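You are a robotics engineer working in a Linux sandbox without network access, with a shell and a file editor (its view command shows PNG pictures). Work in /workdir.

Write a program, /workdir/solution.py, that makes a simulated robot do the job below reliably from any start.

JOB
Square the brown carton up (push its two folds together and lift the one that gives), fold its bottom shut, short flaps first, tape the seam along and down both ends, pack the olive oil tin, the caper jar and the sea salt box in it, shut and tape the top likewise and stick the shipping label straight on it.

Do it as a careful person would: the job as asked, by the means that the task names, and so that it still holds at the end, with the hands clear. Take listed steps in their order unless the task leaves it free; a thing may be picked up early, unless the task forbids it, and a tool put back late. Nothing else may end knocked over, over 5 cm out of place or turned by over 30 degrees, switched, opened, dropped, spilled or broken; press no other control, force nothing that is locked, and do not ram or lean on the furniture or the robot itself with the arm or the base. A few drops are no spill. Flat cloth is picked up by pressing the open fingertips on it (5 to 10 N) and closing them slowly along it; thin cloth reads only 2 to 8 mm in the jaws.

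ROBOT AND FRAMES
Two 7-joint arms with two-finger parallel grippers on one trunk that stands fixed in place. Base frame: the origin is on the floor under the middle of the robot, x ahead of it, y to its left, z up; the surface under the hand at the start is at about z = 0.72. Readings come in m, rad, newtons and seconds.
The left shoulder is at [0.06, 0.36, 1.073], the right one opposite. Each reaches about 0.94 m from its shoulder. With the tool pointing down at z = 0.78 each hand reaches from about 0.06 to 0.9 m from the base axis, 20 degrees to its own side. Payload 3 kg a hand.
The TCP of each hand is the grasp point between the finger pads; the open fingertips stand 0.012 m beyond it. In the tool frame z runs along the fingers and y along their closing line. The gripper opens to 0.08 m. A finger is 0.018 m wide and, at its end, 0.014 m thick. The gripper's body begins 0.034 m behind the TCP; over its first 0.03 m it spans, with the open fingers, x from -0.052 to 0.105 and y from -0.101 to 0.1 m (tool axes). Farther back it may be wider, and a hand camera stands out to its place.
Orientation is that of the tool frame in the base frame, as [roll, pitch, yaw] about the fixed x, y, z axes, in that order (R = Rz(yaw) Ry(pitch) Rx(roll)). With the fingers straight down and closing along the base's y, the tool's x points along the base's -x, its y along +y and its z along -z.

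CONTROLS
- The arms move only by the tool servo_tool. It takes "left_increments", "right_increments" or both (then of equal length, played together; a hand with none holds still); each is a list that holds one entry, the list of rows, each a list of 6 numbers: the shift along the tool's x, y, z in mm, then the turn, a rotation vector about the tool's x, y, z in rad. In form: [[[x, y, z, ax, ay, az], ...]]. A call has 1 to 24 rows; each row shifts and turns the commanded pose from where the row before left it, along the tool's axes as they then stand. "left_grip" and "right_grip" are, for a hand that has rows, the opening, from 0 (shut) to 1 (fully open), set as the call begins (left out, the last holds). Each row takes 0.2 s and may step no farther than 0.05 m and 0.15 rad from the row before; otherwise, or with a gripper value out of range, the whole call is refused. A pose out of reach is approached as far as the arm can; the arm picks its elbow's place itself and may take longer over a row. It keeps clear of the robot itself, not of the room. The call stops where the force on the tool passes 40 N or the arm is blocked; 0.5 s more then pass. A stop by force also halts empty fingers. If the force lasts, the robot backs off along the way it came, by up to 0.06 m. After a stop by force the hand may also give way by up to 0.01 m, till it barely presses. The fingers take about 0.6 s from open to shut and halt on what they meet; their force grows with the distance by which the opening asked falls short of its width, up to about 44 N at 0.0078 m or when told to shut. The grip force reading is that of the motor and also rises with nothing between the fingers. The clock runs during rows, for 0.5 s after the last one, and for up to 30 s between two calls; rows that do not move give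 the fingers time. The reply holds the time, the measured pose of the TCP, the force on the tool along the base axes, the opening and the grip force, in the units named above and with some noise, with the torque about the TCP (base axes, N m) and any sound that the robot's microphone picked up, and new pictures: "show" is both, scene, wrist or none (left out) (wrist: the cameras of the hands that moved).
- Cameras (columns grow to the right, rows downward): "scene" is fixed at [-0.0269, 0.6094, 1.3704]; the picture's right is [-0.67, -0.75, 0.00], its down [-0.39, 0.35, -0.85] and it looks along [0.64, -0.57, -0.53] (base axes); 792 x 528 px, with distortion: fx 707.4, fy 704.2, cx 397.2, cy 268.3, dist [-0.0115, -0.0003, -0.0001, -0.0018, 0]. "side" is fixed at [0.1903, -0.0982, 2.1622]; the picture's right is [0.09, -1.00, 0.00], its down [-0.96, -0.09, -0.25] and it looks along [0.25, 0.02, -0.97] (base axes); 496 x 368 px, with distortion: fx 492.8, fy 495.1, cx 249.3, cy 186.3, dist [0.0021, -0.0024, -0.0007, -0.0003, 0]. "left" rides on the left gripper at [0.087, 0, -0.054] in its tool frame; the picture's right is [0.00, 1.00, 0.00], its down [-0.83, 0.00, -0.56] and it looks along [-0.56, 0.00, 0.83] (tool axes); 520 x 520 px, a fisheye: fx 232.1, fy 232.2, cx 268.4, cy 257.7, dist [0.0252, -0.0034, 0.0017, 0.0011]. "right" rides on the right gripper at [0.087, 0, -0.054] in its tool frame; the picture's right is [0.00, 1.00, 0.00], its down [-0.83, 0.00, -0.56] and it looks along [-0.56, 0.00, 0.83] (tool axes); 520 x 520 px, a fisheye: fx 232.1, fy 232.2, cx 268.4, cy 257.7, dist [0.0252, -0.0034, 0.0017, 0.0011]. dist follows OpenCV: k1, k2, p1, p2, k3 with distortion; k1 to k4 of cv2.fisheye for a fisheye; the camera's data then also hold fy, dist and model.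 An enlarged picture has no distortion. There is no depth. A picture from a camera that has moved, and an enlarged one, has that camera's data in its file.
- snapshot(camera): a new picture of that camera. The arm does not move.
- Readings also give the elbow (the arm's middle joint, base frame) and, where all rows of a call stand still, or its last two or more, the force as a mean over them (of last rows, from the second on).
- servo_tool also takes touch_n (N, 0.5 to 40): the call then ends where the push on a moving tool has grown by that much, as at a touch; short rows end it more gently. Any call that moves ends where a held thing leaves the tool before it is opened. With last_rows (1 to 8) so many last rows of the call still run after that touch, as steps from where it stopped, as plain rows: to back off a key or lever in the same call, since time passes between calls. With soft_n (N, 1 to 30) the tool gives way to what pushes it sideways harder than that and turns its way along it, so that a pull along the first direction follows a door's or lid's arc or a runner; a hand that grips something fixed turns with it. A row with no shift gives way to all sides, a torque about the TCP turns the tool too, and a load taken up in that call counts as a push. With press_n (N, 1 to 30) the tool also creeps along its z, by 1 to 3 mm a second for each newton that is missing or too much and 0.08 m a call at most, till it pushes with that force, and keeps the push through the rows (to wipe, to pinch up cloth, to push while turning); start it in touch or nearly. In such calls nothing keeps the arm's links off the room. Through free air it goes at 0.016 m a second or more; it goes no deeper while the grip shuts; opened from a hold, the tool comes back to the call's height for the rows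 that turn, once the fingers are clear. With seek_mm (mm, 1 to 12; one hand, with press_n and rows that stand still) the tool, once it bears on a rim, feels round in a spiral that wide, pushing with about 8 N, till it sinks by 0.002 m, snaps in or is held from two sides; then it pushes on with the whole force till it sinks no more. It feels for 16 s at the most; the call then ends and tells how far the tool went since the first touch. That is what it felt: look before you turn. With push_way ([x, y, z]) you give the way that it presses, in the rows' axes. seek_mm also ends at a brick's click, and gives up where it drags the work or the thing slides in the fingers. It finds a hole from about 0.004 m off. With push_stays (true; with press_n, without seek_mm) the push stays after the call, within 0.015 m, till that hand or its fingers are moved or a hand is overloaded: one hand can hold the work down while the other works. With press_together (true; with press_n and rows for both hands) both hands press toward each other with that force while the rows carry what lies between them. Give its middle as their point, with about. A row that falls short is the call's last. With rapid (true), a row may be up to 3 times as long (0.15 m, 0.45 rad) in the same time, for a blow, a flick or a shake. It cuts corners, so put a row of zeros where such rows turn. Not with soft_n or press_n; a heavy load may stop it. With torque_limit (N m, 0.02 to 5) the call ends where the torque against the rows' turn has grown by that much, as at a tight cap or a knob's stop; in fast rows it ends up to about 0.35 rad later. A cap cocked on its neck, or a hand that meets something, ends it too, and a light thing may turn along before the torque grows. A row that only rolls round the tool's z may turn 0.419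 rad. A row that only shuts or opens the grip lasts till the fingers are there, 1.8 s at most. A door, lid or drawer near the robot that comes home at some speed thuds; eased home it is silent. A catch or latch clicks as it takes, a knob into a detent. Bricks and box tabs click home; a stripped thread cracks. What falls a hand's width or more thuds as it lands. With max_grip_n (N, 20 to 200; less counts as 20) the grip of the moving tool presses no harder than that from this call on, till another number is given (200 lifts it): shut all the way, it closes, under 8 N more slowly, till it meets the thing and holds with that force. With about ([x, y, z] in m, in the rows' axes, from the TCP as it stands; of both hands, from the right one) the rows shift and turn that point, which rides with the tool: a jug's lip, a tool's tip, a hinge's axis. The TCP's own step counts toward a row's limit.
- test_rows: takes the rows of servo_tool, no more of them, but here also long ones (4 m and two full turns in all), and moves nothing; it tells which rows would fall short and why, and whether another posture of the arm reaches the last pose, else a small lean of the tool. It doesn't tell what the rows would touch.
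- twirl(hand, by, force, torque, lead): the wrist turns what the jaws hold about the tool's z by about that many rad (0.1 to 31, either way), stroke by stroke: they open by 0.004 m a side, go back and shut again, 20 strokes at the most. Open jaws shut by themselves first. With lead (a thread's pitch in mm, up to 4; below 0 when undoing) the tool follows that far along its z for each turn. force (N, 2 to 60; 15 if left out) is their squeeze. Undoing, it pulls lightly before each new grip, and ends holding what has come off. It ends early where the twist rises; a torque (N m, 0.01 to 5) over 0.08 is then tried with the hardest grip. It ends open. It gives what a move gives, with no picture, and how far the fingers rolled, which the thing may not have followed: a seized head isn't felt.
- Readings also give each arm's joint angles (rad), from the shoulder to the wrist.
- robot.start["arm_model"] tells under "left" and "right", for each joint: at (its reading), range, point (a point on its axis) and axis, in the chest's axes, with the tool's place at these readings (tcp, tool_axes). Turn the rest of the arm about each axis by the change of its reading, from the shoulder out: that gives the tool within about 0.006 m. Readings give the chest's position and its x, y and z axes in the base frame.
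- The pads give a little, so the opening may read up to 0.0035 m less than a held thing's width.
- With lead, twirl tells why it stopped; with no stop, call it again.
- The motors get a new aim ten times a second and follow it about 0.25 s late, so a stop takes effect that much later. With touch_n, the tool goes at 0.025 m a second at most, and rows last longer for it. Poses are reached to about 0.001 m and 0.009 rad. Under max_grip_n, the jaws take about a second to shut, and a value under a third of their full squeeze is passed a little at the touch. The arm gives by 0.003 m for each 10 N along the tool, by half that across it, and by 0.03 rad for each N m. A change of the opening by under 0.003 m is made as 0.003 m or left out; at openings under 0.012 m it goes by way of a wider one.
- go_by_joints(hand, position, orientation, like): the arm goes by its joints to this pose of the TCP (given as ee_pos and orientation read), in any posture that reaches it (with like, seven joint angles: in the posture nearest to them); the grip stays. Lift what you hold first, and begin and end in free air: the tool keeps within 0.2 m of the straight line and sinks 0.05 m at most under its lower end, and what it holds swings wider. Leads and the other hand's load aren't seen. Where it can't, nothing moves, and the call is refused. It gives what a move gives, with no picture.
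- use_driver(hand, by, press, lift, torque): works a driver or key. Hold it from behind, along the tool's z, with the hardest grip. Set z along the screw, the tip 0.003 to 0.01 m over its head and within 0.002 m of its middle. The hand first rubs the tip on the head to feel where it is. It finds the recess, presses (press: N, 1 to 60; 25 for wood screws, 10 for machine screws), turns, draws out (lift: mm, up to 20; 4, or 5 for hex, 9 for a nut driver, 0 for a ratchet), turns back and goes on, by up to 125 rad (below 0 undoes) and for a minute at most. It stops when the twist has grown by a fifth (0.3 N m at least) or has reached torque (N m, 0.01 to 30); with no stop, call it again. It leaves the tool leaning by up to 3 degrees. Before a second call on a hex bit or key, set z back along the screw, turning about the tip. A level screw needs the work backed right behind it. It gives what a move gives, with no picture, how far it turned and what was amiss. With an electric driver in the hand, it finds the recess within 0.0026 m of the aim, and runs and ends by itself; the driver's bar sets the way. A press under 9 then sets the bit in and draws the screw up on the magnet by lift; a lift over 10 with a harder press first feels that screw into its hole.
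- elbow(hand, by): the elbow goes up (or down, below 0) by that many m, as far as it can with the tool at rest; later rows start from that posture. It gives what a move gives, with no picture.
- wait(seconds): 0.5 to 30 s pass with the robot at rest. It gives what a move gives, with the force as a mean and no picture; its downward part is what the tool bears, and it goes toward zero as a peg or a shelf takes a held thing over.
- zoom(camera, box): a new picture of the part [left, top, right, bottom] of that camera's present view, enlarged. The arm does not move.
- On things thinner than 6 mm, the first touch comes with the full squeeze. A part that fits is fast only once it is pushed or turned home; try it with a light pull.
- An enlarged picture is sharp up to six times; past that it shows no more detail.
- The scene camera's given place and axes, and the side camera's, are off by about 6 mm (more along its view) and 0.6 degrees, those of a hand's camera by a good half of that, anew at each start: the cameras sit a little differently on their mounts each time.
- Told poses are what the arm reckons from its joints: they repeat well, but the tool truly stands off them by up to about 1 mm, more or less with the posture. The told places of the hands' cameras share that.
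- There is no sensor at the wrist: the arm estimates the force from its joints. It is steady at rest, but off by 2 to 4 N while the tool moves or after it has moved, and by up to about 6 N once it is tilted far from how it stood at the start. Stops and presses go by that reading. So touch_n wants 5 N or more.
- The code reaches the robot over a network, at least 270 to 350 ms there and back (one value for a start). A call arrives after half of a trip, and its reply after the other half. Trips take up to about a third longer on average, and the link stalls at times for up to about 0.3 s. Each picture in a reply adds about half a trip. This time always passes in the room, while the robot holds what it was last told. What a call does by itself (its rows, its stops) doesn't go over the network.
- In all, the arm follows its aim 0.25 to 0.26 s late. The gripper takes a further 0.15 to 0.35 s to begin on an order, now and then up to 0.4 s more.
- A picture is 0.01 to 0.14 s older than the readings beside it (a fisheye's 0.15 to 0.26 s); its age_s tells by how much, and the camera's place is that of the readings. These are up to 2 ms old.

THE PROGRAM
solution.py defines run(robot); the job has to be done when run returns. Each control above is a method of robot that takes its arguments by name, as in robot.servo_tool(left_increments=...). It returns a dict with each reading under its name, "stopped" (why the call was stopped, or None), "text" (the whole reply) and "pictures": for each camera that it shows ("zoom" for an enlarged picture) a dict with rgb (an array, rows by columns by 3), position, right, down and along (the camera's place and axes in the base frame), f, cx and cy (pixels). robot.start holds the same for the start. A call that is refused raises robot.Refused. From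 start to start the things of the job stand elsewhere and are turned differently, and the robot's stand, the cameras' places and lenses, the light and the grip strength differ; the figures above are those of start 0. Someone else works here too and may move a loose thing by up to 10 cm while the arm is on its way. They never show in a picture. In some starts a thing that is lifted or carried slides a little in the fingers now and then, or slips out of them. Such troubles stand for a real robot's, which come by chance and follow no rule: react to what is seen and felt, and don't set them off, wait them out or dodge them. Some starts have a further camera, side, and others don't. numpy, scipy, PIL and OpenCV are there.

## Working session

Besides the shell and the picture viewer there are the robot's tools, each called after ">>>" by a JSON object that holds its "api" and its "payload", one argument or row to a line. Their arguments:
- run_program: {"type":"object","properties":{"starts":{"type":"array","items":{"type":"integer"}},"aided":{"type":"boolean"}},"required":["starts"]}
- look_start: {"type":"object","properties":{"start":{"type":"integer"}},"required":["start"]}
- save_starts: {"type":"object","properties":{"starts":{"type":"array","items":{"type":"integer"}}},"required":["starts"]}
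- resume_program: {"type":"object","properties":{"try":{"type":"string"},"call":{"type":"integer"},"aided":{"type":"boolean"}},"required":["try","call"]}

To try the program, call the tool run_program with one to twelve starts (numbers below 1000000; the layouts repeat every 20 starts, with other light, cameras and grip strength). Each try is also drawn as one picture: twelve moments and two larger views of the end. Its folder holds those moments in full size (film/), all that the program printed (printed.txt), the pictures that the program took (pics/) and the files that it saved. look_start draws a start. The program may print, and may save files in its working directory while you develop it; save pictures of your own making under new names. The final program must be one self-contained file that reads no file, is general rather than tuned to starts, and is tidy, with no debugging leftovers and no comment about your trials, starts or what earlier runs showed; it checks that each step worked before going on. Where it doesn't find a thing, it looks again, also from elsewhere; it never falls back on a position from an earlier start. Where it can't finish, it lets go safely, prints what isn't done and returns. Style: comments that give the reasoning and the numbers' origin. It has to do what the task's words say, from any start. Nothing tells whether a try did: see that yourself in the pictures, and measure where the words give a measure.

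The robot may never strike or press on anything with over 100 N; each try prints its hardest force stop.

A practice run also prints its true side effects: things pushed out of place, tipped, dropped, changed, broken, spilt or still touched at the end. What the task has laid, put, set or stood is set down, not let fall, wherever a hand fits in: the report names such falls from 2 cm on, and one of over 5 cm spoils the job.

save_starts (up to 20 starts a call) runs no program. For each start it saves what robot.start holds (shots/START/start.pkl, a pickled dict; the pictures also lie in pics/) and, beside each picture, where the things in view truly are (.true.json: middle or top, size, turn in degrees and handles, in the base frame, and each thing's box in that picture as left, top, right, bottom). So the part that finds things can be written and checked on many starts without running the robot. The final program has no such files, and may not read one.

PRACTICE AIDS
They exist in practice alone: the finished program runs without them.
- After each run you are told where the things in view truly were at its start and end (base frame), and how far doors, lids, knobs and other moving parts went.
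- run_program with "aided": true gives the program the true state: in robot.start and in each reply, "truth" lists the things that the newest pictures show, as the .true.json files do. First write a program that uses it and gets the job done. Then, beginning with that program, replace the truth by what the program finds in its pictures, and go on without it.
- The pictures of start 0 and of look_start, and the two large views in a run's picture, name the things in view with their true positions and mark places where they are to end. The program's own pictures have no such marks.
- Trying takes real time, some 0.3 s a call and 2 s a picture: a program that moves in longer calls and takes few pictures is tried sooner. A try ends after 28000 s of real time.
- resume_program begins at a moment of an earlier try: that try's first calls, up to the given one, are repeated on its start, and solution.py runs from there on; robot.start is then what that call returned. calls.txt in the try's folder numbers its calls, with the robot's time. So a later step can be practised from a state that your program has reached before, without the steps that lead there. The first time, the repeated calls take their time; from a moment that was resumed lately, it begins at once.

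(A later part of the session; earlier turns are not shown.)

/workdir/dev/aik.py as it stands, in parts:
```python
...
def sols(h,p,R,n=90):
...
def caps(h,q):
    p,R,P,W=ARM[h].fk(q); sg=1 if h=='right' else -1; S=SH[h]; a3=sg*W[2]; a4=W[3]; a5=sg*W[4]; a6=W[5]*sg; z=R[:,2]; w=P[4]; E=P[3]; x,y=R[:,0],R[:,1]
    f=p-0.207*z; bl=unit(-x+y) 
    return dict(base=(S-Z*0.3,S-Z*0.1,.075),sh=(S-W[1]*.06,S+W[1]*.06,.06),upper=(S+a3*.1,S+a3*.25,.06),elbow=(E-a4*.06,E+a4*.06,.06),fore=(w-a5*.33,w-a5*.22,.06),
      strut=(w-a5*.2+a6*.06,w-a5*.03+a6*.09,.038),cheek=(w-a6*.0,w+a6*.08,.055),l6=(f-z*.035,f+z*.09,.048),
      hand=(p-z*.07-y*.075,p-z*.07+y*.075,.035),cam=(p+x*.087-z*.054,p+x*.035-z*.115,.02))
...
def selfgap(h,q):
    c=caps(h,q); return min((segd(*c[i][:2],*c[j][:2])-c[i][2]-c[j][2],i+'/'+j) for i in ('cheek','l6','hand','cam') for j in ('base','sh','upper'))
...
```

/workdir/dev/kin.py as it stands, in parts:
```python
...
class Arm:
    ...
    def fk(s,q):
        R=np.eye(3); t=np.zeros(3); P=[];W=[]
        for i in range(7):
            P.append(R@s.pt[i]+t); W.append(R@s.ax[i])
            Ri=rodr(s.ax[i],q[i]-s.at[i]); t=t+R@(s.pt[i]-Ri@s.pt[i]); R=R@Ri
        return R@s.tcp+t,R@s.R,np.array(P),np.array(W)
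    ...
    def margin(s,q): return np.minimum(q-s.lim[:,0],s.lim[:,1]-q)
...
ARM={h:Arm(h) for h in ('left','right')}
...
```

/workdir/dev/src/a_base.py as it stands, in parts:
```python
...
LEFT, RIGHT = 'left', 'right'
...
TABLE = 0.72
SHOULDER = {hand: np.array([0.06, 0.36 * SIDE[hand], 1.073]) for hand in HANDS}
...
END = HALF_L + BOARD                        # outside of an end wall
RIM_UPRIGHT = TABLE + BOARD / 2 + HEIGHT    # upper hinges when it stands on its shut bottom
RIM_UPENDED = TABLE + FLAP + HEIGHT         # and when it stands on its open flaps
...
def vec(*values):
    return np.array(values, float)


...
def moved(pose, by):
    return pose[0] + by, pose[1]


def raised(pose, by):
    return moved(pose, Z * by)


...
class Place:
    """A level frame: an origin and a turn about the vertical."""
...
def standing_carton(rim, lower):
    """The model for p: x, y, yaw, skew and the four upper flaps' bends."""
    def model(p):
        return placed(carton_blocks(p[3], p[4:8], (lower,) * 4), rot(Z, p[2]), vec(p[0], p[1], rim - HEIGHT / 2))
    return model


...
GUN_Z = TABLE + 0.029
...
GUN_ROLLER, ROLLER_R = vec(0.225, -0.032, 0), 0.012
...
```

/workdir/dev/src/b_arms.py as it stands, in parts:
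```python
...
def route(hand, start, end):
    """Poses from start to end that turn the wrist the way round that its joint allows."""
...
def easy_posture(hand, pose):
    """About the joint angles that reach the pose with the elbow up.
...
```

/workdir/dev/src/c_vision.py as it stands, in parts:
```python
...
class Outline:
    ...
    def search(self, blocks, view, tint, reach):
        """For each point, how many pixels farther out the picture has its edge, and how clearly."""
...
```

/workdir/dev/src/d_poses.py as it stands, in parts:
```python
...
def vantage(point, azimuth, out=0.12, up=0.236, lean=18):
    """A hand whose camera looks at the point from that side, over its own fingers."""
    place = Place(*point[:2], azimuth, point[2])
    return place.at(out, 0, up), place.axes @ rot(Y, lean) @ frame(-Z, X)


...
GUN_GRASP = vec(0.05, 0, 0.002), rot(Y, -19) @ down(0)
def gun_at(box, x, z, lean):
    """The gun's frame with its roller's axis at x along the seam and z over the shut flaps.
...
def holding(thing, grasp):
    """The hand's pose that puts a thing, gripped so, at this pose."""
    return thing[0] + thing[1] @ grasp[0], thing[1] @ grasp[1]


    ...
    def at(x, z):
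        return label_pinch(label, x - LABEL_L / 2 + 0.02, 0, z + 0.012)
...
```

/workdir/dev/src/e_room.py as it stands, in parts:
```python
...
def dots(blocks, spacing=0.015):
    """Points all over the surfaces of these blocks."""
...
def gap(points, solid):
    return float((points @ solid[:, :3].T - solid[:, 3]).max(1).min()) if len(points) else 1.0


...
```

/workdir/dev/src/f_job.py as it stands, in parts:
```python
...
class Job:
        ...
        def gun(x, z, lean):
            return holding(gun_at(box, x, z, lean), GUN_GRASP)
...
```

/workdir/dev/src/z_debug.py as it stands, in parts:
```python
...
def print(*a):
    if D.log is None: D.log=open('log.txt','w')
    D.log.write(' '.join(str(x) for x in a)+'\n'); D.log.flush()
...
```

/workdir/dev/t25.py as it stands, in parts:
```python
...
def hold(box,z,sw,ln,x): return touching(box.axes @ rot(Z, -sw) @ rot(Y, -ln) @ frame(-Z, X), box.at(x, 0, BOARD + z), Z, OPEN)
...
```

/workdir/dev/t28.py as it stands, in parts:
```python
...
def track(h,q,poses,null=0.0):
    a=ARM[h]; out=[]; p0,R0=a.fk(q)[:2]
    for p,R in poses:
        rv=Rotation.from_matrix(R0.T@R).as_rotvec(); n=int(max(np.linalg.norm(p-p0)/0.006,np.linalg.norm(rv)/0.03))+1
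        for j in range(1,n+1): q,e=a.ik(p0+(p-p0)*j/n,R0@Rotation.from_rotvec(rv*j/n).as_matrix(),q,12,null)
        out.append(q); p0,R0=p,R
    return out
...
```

```bash
cd /workdir/dev; cat > t29.py <<'E'
from t28 import *
from multiprocessing import Pool
cases={}
for d in sorted(glob.glob('../runs/07[046]_*'))[::-1]:
    k=int(d.split('start')[1]); log=open(d+'/log.txt').read()
    m=re.search(r'\[5\].*?see \((\d+),(-?\d+),([\d.]+)\).*?refit v\d+r.*?refit v(\d+)r \((\d+),(-?\d+),(-?[\d.]+)\)',log,re.S)
    if m and k not in cases: cases[k]=(Place(int(m[1])/1e3,int(m[2])/1e3,float(m[3]),RIM_UPENDED),Place(int(m[5])/1e3,int(m[6])/1e3,float(m[7]),GUN_Z))
def nr(h,pose,q0):
    q,E,m=aik.sols(h,*pose,500); return q[((q-q0)**2).sum(1).argmin()] if len(q) else None
def g(P,c): a,b,r=c; v=b-a; s=np.clip((P-a)@v/(v@v),0,1)[:,None]; return np.linalg.norm(P-a-s*v,axis=1).min()-r
def one(a):
    k,h,dq=a; box,gun=cases[k]; P=holding((gun.origin,gun.axes),GUN_GRASP); ql=nr('left',hold(box,-0.008,48,42,-0.04),np.array([1,.5,0,1.9,-1.3,.6,-1.2]))
    cart=dots(standing_carton(RIM_UPENDED,0)(vec(*box.numbers,0,90,90,90,90)),0.015)
    q=nr('right',raised(P,h),np.array(easy_posture('right',raised(P,h)))+dq)
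    if q is None: return -999,-9,-999
    qs=[q]+track('right',q,[raised(P,z) for z in (*np.linspace(h,0,6)[1:],0.1,0.2,0.3)])
    err=max(np.linalg.norm(ARM['right'].fk(x)[0]-raised(P,z)[0]) for x,z in zip(qs,(*np.linspace(h,0,6),0.1,0.2,0.3)))
    gp=min(min(aik.gap(ql,x)[0],min(g(cart,c) for n,c in aik.caps('right',x).items() if n in('cheek','strut','l6'))) for x in qs)
    return gp*1000,min(ARM['right'].margin(x).min() for x in qs),min(aik.selfgap('right',x)[0] for x in qs)*1000
if __name__=='__main__':
  ks=sorted(cases); print(' '*34,*[f'{k:3d}' for k in ks])
  with Pool(8) as p:
    for h in (0.2,):
      for dq in ((0,0,0,0,0,0,0),(0,0,0,0,-.5,0,.5),(0,0,0,0,-1,0,1),(0,0,0,0,-1.5,-.7,1.5),(0,0,0,0,1,0,-1),(0,0,0,0,2,-.7,-2),(0,0,0,0,3,-1.4,-3),(0,0,0,0,-3,-1.4,3),(0,0,0,0,-2.2,-1.4,2.2)):
        r=np.array(p.map(one,[(k,h,np.array(dq)) for k in ks]))
        print(str(dq).ljust(34),*[f'{x:3.0f}' for x in r[:,0]]); print(' '*27,'margin',*[f'{x*100:3.0f}' for x in r[:,1]],'self %.0f'%r[:,2].min())
E
time python3 t29.py
```

```text
                                     0   1   2   3   4   5   6   7   8   9  10  11  12  13  14  15  16  17  18  19
(0, 0, 0, 0, 0, 0, 0)               14  60  -2  94  -7  69  25 100  24 104 -19  73  19  14  33   1 100  71  35 -11
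                            margin  10  34  43  54  33  42  28  30  18  43   0  40  26  38  18  42  55  26  19  41 self 45
(0, 0, 0, 0, -0.5, 0, 0.5)          32  61  -7  91   1  73  27 101  16 106  -8  76  13  14  -6   1 100  69  21 -11
                            margin  33  33  43  52  32  41  28  29  16  43   0  45  25  38  16  42  55  24  17  41 self 40
(0, 0, 0, 0, -1, 0, 1)              34  59 -10  91   1  74  21  55  -7 109  -5  76 -37  24 -12   1 100  27 -12 -11
                            margin  32  33  43  52  32  41  27  19  15  43   1  45  15  38  16  42  55  20  17  41 self 35
(0, 0, 0, 0, -1.5, -0.7, 1.5)       75  90  63  98   8 104 -23  95  32 123  -4  98 -20  77  44  72 100  86  46  69
                            margin  10  36  66  67  32  48   0   9   0  48   1  52   0  57   0  63  61   0   0  59 self 30
(0, 0, 0, 0, 1, 0, -1)              -4  48   5  95  -7  59  -8  94  27 102  36  68  19  14  40   6 100  73  40 -11
                            margin  24  17  44  57  33  33  18  31  21  44   5  39  28  38  21  43  55  27  22  41 self 93
(0, 0, 0, 0, 2, -0.7, -2)           79  90   6  97  98  56  65  87  29 102  36  67 -15  14  39   9 100  57  39 -11
                            margin   0   0  45  61   0  34   0  25  22  43   8  39  18  38  23  44  55  14  24  41 self 87
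(0, 0, 0, 0, 3, -1.4, -3)           79  90   2  12  98  21  65  93  32 102  36  10  38  -2  44   1 100  86  46  -9
                            margin   0   0  69  71   0  51   0   0   0  43   0  47   0  59   0  67  55   0   0  62 self 118
(0, 0, 0, 0, -3, -1.4, 3)           79  90  70 106  97 112  65 120  32 137  36 106  38  78  44  78 109  86  46  73
                            margin  44  43  66  57  56  51  39  38   0  51   0  55  35  58   0  65  58   0   0  62 self 88
(0, 0, 0, 0, -2.2, -1.4, 2.2)       79  90  69 101  97 108  65 115  32 130  36 102  38  79  44  76 104  86  46  72
                            margin  41  41  68  69  55  49  36  36   0  50   0  53  33  58   0  65  62   0   0  60 self 86
real	0m13.748s
user	0m26.404s
sys	0m0.187s
```

```bash
cd /workdir/dev; cat > t30.py <<'E'
from t29 import *
print(ARM['right'].lim.T.round(2)); print(ARM['left'].lim.T.round(2))
for k in (4,6,12,10,14,8):
    box,gun=cases[k]; P=holding((gun.origin,gun.axes),GUN_GRASP)
    q=nr('right',raised(P,.2),np.array(easy_posture('right',raised(P,.2)))+(0,0,0,0,-2.2,-1.4,2.2))
    qs=[q]+track('right',q,[raised(P,z) for z in (0.1,0,0.3)]); print(k,*[x.round(1) for x in qs],'err %.3f'%np.linalg.norm(ARM['right'].fk(qs[2])[0]-P[0]))
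    bx=box; P0=moved(holding(gun_at(bx,0.06,0.11,-10),GUN_GRASP),-bx.y*0.1); print('   P0',track('right',qs[-1],route('right',raised(P,.3),P0))[-1].round(1))
E
python3 t30.py
```

```text
[[-2.86 -1.73 -2.86  0.1  -2.86 -0.58 -3.65]
 [ 2.86  1.73  2.86  3.04  2.86  3.12  2.08]]
[[-2.86 -1.73 -2.86  0.1  -2.86 -0.58 -3.65]
 [ 2.86  1.73  2.86  3.04  2.86  3.12  2.08]]
4 [ 1.4 -0.7 -1.6  2.5 -1.2  0.6  0.6] [ 1.7 -0.7 -2.   2.4 -1.5  0.5  0.9] [ 1.9 -1.  -2.2  2.3 -1.9  0.5  1.1] [ 1.2 -0.8 -1.2  2.4 -1.   0.9  0.5] err 0.000
   P0 [ 2.5 -1.  -1.8  1.3  0.3  1.8  1.6]
6 [ 1.1 -0.6 -1.4  2.7 -1.   0.5  0.5] [ 1.8 -0.4 -2.1  2.6 -1.4  0.2  0.8] [ 1.9 -0.8 -2.3  2.4 -2.   0.3  1.2] [ 1.  -0.8 -1.   2.6 -0.9  0.8  0.4] err 0.000
   P0 [ 2.5 -0.9 -1.9  1.3  0.4  1.8  1.6]
12 [ 1.  -0.7 -1.3  2.7 -1.   0.5  0.3] [ 1.6 -0.5 -2.   2.6 -1.4  0.2  0.5] [ 1.8 -0.8 -2.3  2.4 -2.   0.3  1. ] [ 0.9 -0.8 -1.   2.6 -0.8  0.8  0.2] err 0.000
   P0 [ 2.5 -0.9 -2.   1.2  0.4  1.9  1.5]
10 [-1.1 -0.2  0.7  2.5 -2.5 -0.5  2.1] [-0.9  0.2  0.6  2.6 -2.6 -0.2  2.1] [-0.9  0.5  0.5  2.5 -2.7  0.1  2. ] [-1.1 -0.4  0.7  2.4 -2.6 -0.6  2.1] err 0.000
   P0 [-2.4 -1.6  1.2  1.3 -2.9  3.   2. ]
14 [-0.1  0.1 -0.4  2.3 -2.7 -0.5  2.1] [-0.4  0.3 -0.2  2.5 -2.1 -0.3  1.4] [-1.2  0.6  0.6  2.4 -2.2  0.1  1.2] [-1.3 -0.1  0.8  2.2 -2.8 -0.6  2.1] err 0.000
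   P0 [-2.6 -1.6  1.2  1.2 -2.9  3.   2. ]
8 [-1.2  0.1  0.8  2.3 -2.8 -0.6  2. ] [-1.   0.3  0.6  2.3 -2.9 -0.3  1.9] [-0.9  0.6  0.5  2.3 -2.9 -0.1  1.8] [-0.8 -0.1  0.3  2.2 -2.7 -0.6  2. ] err 0.000
   P0 [ 0.6  1.6 -2.   1.2 -2.9  3.   2. ]
```

```bash
cd /workdir/dev; cat > t31.py <<'E'
from t29 import *
import sys
tops={}
for d in sorted(glob.glob('../runs/07[046]_*')):
    m=re.findall(r'plan_top \((\d+),(-?\d+),([\d.]+)\)',open(d+'/log.txt').read())
    if m: tops[int(d.split('start')[1])]=Place(int(m[-1][0])/1e3,int(m[-1][1])/1e3,float(m[-1][2]),RIM_UPRIGHT)
def outlike(pose,s):
    q=np.array(easy_posture('right',pose)); return q+(-s[0],s[1],s[2],.5,-s[3],-.3,s[4])
A=ARM['right']
def episode(a):
    k,top,s,ln=a; box,gun=cases[k]; box=tops[k] if top else box; r=ROLLER_R
    P=holding((gun.origin,gun.axes),GUN_GRASP); ql=nr('left',hold(box,-0.008,48,ln,-0.04),np.array([1,.5,0,1.9,-1.3,.6,-1.2]))
    cart=dots(standing_carton(box.origin[2],0)(vec(*box.numbers,0,90,90,90,90)),0.015)
    near_=gun.at(0.08,0); bearing=math.degrees(math.atan2(*(SHOULDER[RIGHT]-near_)[1::-1])); V=vantage(vec(*near_[:2],TABLE),bearing,0.06,0.24,0)
    q=nr('right',V,outlike(V,s)); G=lambda *a: holding(gun_at(box,*a),GUN_GRASP); wall=-END-r
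    P0=moved(G(.06,.11,-10),-box.y*.1); EX=moved(G(-END,.08,0),-box.y*.2)
    parts={'pick':[raised(P,z) for z in (.2,.1,.05,0,.1,.2,.3)],
      'far':route('right',raised(P,.3),P0)+[G(END+.01,.07,-12),G(END+r+.012,.02,-18),G(END+r+.012,-.04,-25),G(END+r-.009,-.004,-25),G(END+.004,r+.005,-20),G(.05,r,-5)],
      'near':[G(-.04,r,15),G(.01-END,r,30),G(wall,.002,54),G(wall,-.006,72),G(wall,-.05,72),G(wall,-.05,40),G(-END-.03,-.05,40),G(-END-.04,.05,30),EX],
      'put':route('right',EX,raised(P,.36))+[raised(P,z) for z in (.3,.2,.1,.05,0,.1,.2,.35)]}
    out=[]; keep=[q]
    for n,ps in parts.items():
        qs=track('right',q,ps); q=qs[-1]; err=max(np.linalg.norm(A.fk(x)[0]-p[0]) for x,p in zip(qs,ps))
        gp=min(min(aik.gap(ql,x)[0] if n in('pick','far') else 1,min(g(cart,c) for m,c in aik.caps('right',x).items() if m in('cheek','strut')),aik.selfgap('right',x)[0]) for x in qs)
        mg=np.array([A.margin(x) for x in qs]); out+=[gp*1000,mg.min()*100 if err<.002 else -1,mg.min(0).argmin()+1]; keep.append(qs[{'pick':3,'far':-4,'near':4,'put':-4}[n]])
    return out,keep
if __name__=='__main__':
  ks=sorted(cases); print(' '*12,*[f'{k:3d}' for k in ks])
  with Pool(8) as p:
    for s in eval(sys.argv[1]):
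      for top in (0,1):
        R=p.map(episode,[(k,top,s,42) for k in ks]); r=np.array([x[0] for x in R]); print(s,'top' if top else 'bottom',*[x.round(1) for x in R[4][1]])
        for i,n in enumerate(('pick','far','near','put')):
            print(f'{n:5} gap   ',*[f'{x:3.0f}' for x in r[:,3*i]]); print('      margin',*[f'{x:3.0f}' for x in r[:,3*i+1]],' j',''.join('%d'%x for x in r[:,3*i+2]))
E
time python3 t31.py "[(1.9,.8,1.9,1.0,.7)]"
```

```text
               0   1   2   3   4   5   6   7   8   9  10  11  12  13  14  15  16  17  18  19
(1.9, 0.8, 1.9, 1.0, 0.7) bottom [-1.7  0.7  1.7  2.4 -0.9  1.   0.6] [-1.2  1.   0.9  2.3 -1.9  0.5  1.1] [-0.2  1.3  1.1  1.   0.2  1.7  1.8] [-2.3  1.4  1.2  2.8 -0.3  1.5  0. ] [-1.3  1.1  1.   2.3 -1.9  0.7  1. ]
pick  gap     82  94  72 106  98 111  69 100  37 134  19 104  43  79  49  79 108  88  51  74
      margin  43  43  65  58  55  50  39  38  27  49  11  54  36  58  28  65  60  35  28  61  j 44224444414444422444
far   gap     75  75  58  75  75  75  75  75  75  75  75  75  75  75  75  -6  75  75  75  40
      margin  31  36  28  34  31  36  32  38  36  36  26  36  34  34  37  26  36  37  37  31  j 77777777774777777777
near  gap     34  41  54  46  45  41  38  38  56  46  42  64  54  47  59  65  62  62  58  70
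      margin  17  26  23  29  25  26  20  25  32  27  25  36  31  29  34  21  35  35  34  28  j 44244444444244424442
put   gap    114 114  77 144 119 137 101 100  65 140  17 148  92  94  68  93 177  88  69  96
      margin  45  44  51  40  56  51  40  40  28  41  12  49  37  53  29  47  41  36  30  50  j 44224244424242422442
(1.9, 0.8, 1.9, 1.0, 0.7) top [-1.7  0.7  1.7  2.4 -0.9  1.   0.6] [-1.2  1.   0.9  2.3 -1.9  0.5  1.1] [-0.2  1.3  1.1  1.1  0.1  1.6  1.7] [-2.2  1.4  1.   2.7 -0.5  1.5 -0.1] [-1.3  1.1  1.   2.3 -1.9  0.6  1. ]
pick  gap     72 114  94  95 113 113  77  50  65 114  19  74  46 128  45 107  86  88  70 129
      margin  43  43  65  58  55  50  39  38  27  49  11  54  36  58  28  65  60  35  28  61  j 44224444414444422444
far   gap     75  75  75  75  75  75  75  75  75  75  75  75  75  75  75  75  75  75  75  75
      margin  35  40  28  43  39  44  36  43  39  47  25  39  41  40  34  28  44  45  40  33  j 22277722474227222742
near  gap     51  50  61  60  54  58  49  74  40  58  41  75  60  51  71  66  76  56  45  65
      margin  22  22  25  33  25  30  21  38  19  32  20  37  29  24  30  27  37  29  22  27  j 44444444444244442444
put   gap    114 114 111 158 136 137 101 100  65 139  18 130  91 160  68 127 134  88  69 163
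      margin  44  44  55  46  56  51  40  39  28  50  11  55  37  57  29  55  49  35  29  54  j 44224444424442422442
real	0m16.506s
user	0m31.968s
sys	0m0.135s
```

```bash
cd /workdir/dev; python3 t31.py "[(1.6,.8,1.6,1.5,1.2),(2.2,1.,2.0,1.0,.7),(1.9,1.1,1.6,1.3,1.0)]" | grep -A9 -E "bottom" | cut -c1-200 | grep -v "^--"; cat p5.py; python3 - <<'E'
import re,glob
for d in sorted(glob.glob('/workdir/runs/07[46]_*')):
    l=open(d+'/log.txt').read(); f=lambda n:[(int(x),int(y),round(((int(x)-60)**2+(int(y)+360)**2)**.5)) for x,y in re.findall(n+r' \((\d+),(-?\d+),',l)][-1:]
    print(d[14:],f('plan_bottom'),f('plan_top'),end=' | ')
E
```

```text
(1.6, 0.8, 1.6, 1.5, 1.2) bottom [-1.6  0.9  1.7  2.4 -1.   1.2  0.7] [-1.4  1.2  1.1  2.3 -1.9  0.7  1. ] [-0.2  1.3  1.2  1.   0.1  1.7  1.8] [-2.3  1.6  1.2  2.7 -0.5  1.6  0.2] [-1.5  1.3  1.1  2.
pick  gap     82  94  70 111  96 115  69 100  37 140  15 111  43  77  49  77 114  88  51  72
      margin  45  43  49  40  54  43  41  39  28  38  12  44  38  48  30  47  40  36  30  45  j 42222242424242422442
far   gap     75  75  50  75  75  75  75  75  75  75  75  75  75  75  75 -10  75  75  75  32
      margin  25  30  24  29  26  30  25  32  31  32  28  31  28  29  31  23  32  32  31  26  j 77777777777777777777
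near  gap     36  42  55  47  47  42  40  39  57  46  43  64  55  48  60  66  62  62  59  70
      margin  15  17   7  14  11  16  14  23  21  26  18  17  13  11  18   5  19  22  18   8  j 22222222222222222222
put   gap    115 115  72 139 110 138 102 101  65 140  15 149  92  87  68  88 178  88  69  89
      margin  38  28  35  23  41  27  37  22  19  20  13  28  30  33  26  32  23  24  26  30  j 22222222224222222222
(1.6, 0.8, 1.6, 1.5, 1.2) top [-1.6  0.9  1.7  2.4 -1.   1.2  0.7] [-1.4  1.2  1.1  2.3 -1.9  0.7  1. ] [-0.2  1.4  1.2  1.1  0.   1.6  1.7] [-2.3  1.5  1.   2.7 -0.6  1.6  0. ] [-1.4  1.3  1.1  2.3 -
(2.2, 1.0, 2.0, 1.0, 0.7) bottom [-1.7  0.8  1.7  2.4 -0.9  1.1  0.7] [-1.3  1.   1.   2.3 -1.9  0.6  1. ] [-0.2  1.3  1.1  1.   0.1  1.7  1.8] [-2.3  1.5  1.2  2.7 -0.4  1.5  0.1] [-1.4  1.2  1.1  2.
pick  gap     82  94  72 108  98 113  69 100  37 136  19 105  43  80  49  79 110  88  51  75
      margin  43  43  59  52  56  51  39  38  27  50  11  54  36  59  28  59  54  34  28  59  j 44224444414444422442
far   gap     75  75  55  75  75  75  75  75  75  75  75  75  75  75  75  -7  75  75  75  38
      margin  31  35  26  33  29  35  31  38  36  36  26  35  34  33  37  25  35  38  37  29  j 77777777774777777777
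near  gap     35  41  55  46  46  41  38  38  56  46  42  64  54  47  59  66  62  62  58  70
      margin  17  26  17  25  24  26  20  25  32  28  24  33  31  24  34  16  31  35  34  22  j 44222444444242422442
put   gap    114 114  75 143 116 137 101 100  65 140  17 148  92  92  68  91 177  88  69  94
      margin  45  45  45  34  55  47  40  40  28  38  11  45  37  47  29  42  35  36  30  44  j 44222244424242422442
(2.2, 1.0, 2.0, 1.0, 0.7) top [-1.7  0.8  1.7  2.4 -0.9  1.1  0.7] [-1.3  1.   1.   2.3 -1.9  0.6  1. ] [-0.2  1.3  1.1  1.1  0.1  1.6  1.7] [-2.2  1.4  1.   2.7 -0.5  1.5 -0.1] [-1.3  1.1  1.   2.3 -
(1.9, 1.1, 1.6, 1.3, 1.0) bottom [-1.6  1.   1.7  2.4 -1.1  1.2  0.7] [-1.4  1.2  1.1  2.3 -2.   0.8  1. ] [-0.2  1.3  1.2  1.   0.1  1.7  1.8] [-2.4  1.6  1.2  2.7 -0.5  1.6  0.2] [-1.5  1.3  1.1  2.
pick  gap     82  94  69 111  96 115  69 100  37 140  16 111  43  77  49  77 114  88  51  72
      margin  45  43  46  40  52  43  41  40  28  38  12  44  38  45  30  47  40  36  30  45  j 42222244424242422442
far   gap     75  75  49  75  75  75  75  75  75  75  75  75  75  75  75 -10  75  75  75  32
      margin  25  30  23  29  25  30  25  33  31  32  28  31  29  28  32  23  32  32  32  26  j 77777777774777777777
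near  gap     36  42  55  47  47  42  40  39  57  46  43  64  55  48  60  66  62  62  59  70
      margin  15  17   4  14   8  16  14  25  21  26  21  17  16   9  20   5  19  22  20   8  j 22222222222222222222
put   gap    115 115  71 139 109 138 102 101  65 140  15 149  92  85  68  88 178  88  69  89
      margin  38  28  33  23  38  27  37  24  19  20  13  28  33  31  28  32  23  24  28  30  j 22222222224222222222
(1.9, 1.1, 1.6, 1.3, 1.0) top [-1.6  1.   1.7  2.4 -1.1  1.2  0.7] [-1.4  1.2  1.1  2.3 -2.   0.8  1. ] [-0.2  1.4  1.2  1.1  0.   1.6  1.7] [-2.3  1.6  1.   2.7 -0.6  1.6  0. ] [-1.4  1.3  1.1  2.3 -
exec(open("p4.py").read().split("\nif __name__")[0])
class Dry(Job):
    def __init__(s,i): s.clouds=CL; s.room,flat=room_of(i); s.expect('lying',flat,[2]); s.log=f'{i:2d} '
    def cleared(s,planner,*a):
        room=s.room; room.stuck=set()
        while True:
            plan=planner(room,*a)
            if plan.choice is None: raise Trouble(planner.__name__)
            for n in plan.blocking:
                if not s.set_aside(n,plan.points): room.stuck.add(n); s.log+=f'[stuck {n[-3:]}]'; break
            else:
                g=min((v,k) for k,v in room.gaps(plan.points,room.solids()).items() if not(planner is plan_pick and k==a[0])) if plan.points is not None else (1,'')
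                s.log+=planner.__name__[5:8]+(fp(plan.choice) if planner in(plan_squaring,plan_labelling,plan_pick) else '')+(f'<{g[1][-4:]}{g[0]*1000:.0f}>' if g[0]<0.01 else '')+' '
                return plan.choice
    def set_aside(s,n,needed):
        grip=plan_pick(s.room,n,s.carton_solid(),False).choice
        spot=grip and plan_parking(s.room,n,grip,s.carton_solid(),needed,s.wanted,s.top).choice
        if spot: s.log+=f'[{n[-3:]}>{fp(spot)}]'; s.room.goods[n]=spot
        return spot
    def run(s):
        room=s.room; b=plan_bottom(room,CL); s.station=b.choice
        t=plan_top(room,CL); s.top=t.choice; s.wanted=np.vstack([b.points,t.points,plan_short_flaps(room,CL,s.station).points,plan_clamping(room,CL,s.station).points])
        g=s.cleared(plan_squaring,CL,s.box)
        if g.apart(s.box)>.001 or abs(g.yaw-s.box.yaw)>1: s.cleared(plan_sliding,s.box,g)
        s.expect('lying',g.shifted(0,-SQUARE_DRIFT),[59])
        s.expect('upended',s.cleared(plan_short_flaps,CL,s.station),[0]*5)
        s.expect('upended',s.cleared(plan_bottom,CL),[0,90,90,90,90])
        s.expect('upended',s.cleared(plan_clamping,CL,s.box),[0,90,90,90,90])
        s.expect('on end',s.cleared(plan_on_end,CL,s.box),[0]*4)
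        s.top=s.cleared(plan_top,CL)
        for n in GOODS:
            if crowding(room,n,room.goods[n],s.top)>8 and not s.set_aside(n,sweep(CL.top,s.top)()): s.log+='(later '+n[-3:]+')'
        s.expect('upright',s.top,[0,0,-77,0,-77]); s.carton_solid=lambda:open_carton(s.top)
        for n in GOODS:
            if plan_pick(room,n,s.carton_solid(),True).choice is None:
                if not s.set_aside(n,dots(s.carton_blocks())): raise Trouble('no pick '+n)
            s.cleared(plan_pick,n,s.carton_solid(),True); del room.goods[n]
        s.cleared(plan_labelling,CL,s.box)
if __name__=='__main__':
  for i in map(int,sys.argv[1:]):
    d=Dry(i); t=time.time()
    try: d.run()
    except Trouble as e: d.log+='FAIL '+str(e)
    print(d.log,'%.0fs'%(time.time()-t),flush=True)
074_start0 [(460, -133, 460)] [(460, -133, 460)] | 074_start10 [(425, -114, 440)] [(397, -92, 431)] | 074_start11 [(472, -206, 440)] [(493, -284, 440)] | 074_start12 [(473, -181, 450)] [(390, -68, 441)] | 074_start14 [(472, -206, 440)] [(499, -222, 460)] | 074_start15 [(504, -207, 470)] [(500, -195, 470)] | 074_start2 [(500, -169, 480)] [(491, -173, 470)] | 074_start3 [(472, -206, 440)] [(453, -213, 420)] | 074_start4 [(452, -138, 450)] [(443, -143, 440)] | 074_start7 [(472, -206, 440)] [(483, -285, 430)] | 074_start8 [(473, -181, 450)] [(411, -95, 440)] | 074_start9 [(472, -206, 440)] [(449, -203, 419)] | 076_start10 [(425, -114, 440)] [(397, -92, 431)] | 076_start11 [(472, -206, 440)] [(493, -284, 440)] | 076_start12 [(473, -181, 450)] [(464, -185, 440)] | 076_start14 [(472, -206, 440)] [(499, -222, 460)] | 076_start15 [(504, -207, 470)] [(500, -195, 470)] | 076_start16 [(472, -206, 440)] [(475, -298, 420)] | 076_start17 [(472, -206, 440)] [(450, -178, 430)] | 076_start18 [(472, -206, 440)] [(410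, -110, 430)] | 076_start19 [(505, -245, 460)] [(487, -188, 460)] | 076_start2 [(491, -173, 470)] [(491, -173, 470)] | 076_start4 [(452, -138, 450)] [(443, -143, 440)] | 076_start8 [(473, -181, 450)] [(411, -95, 440)] | 
```

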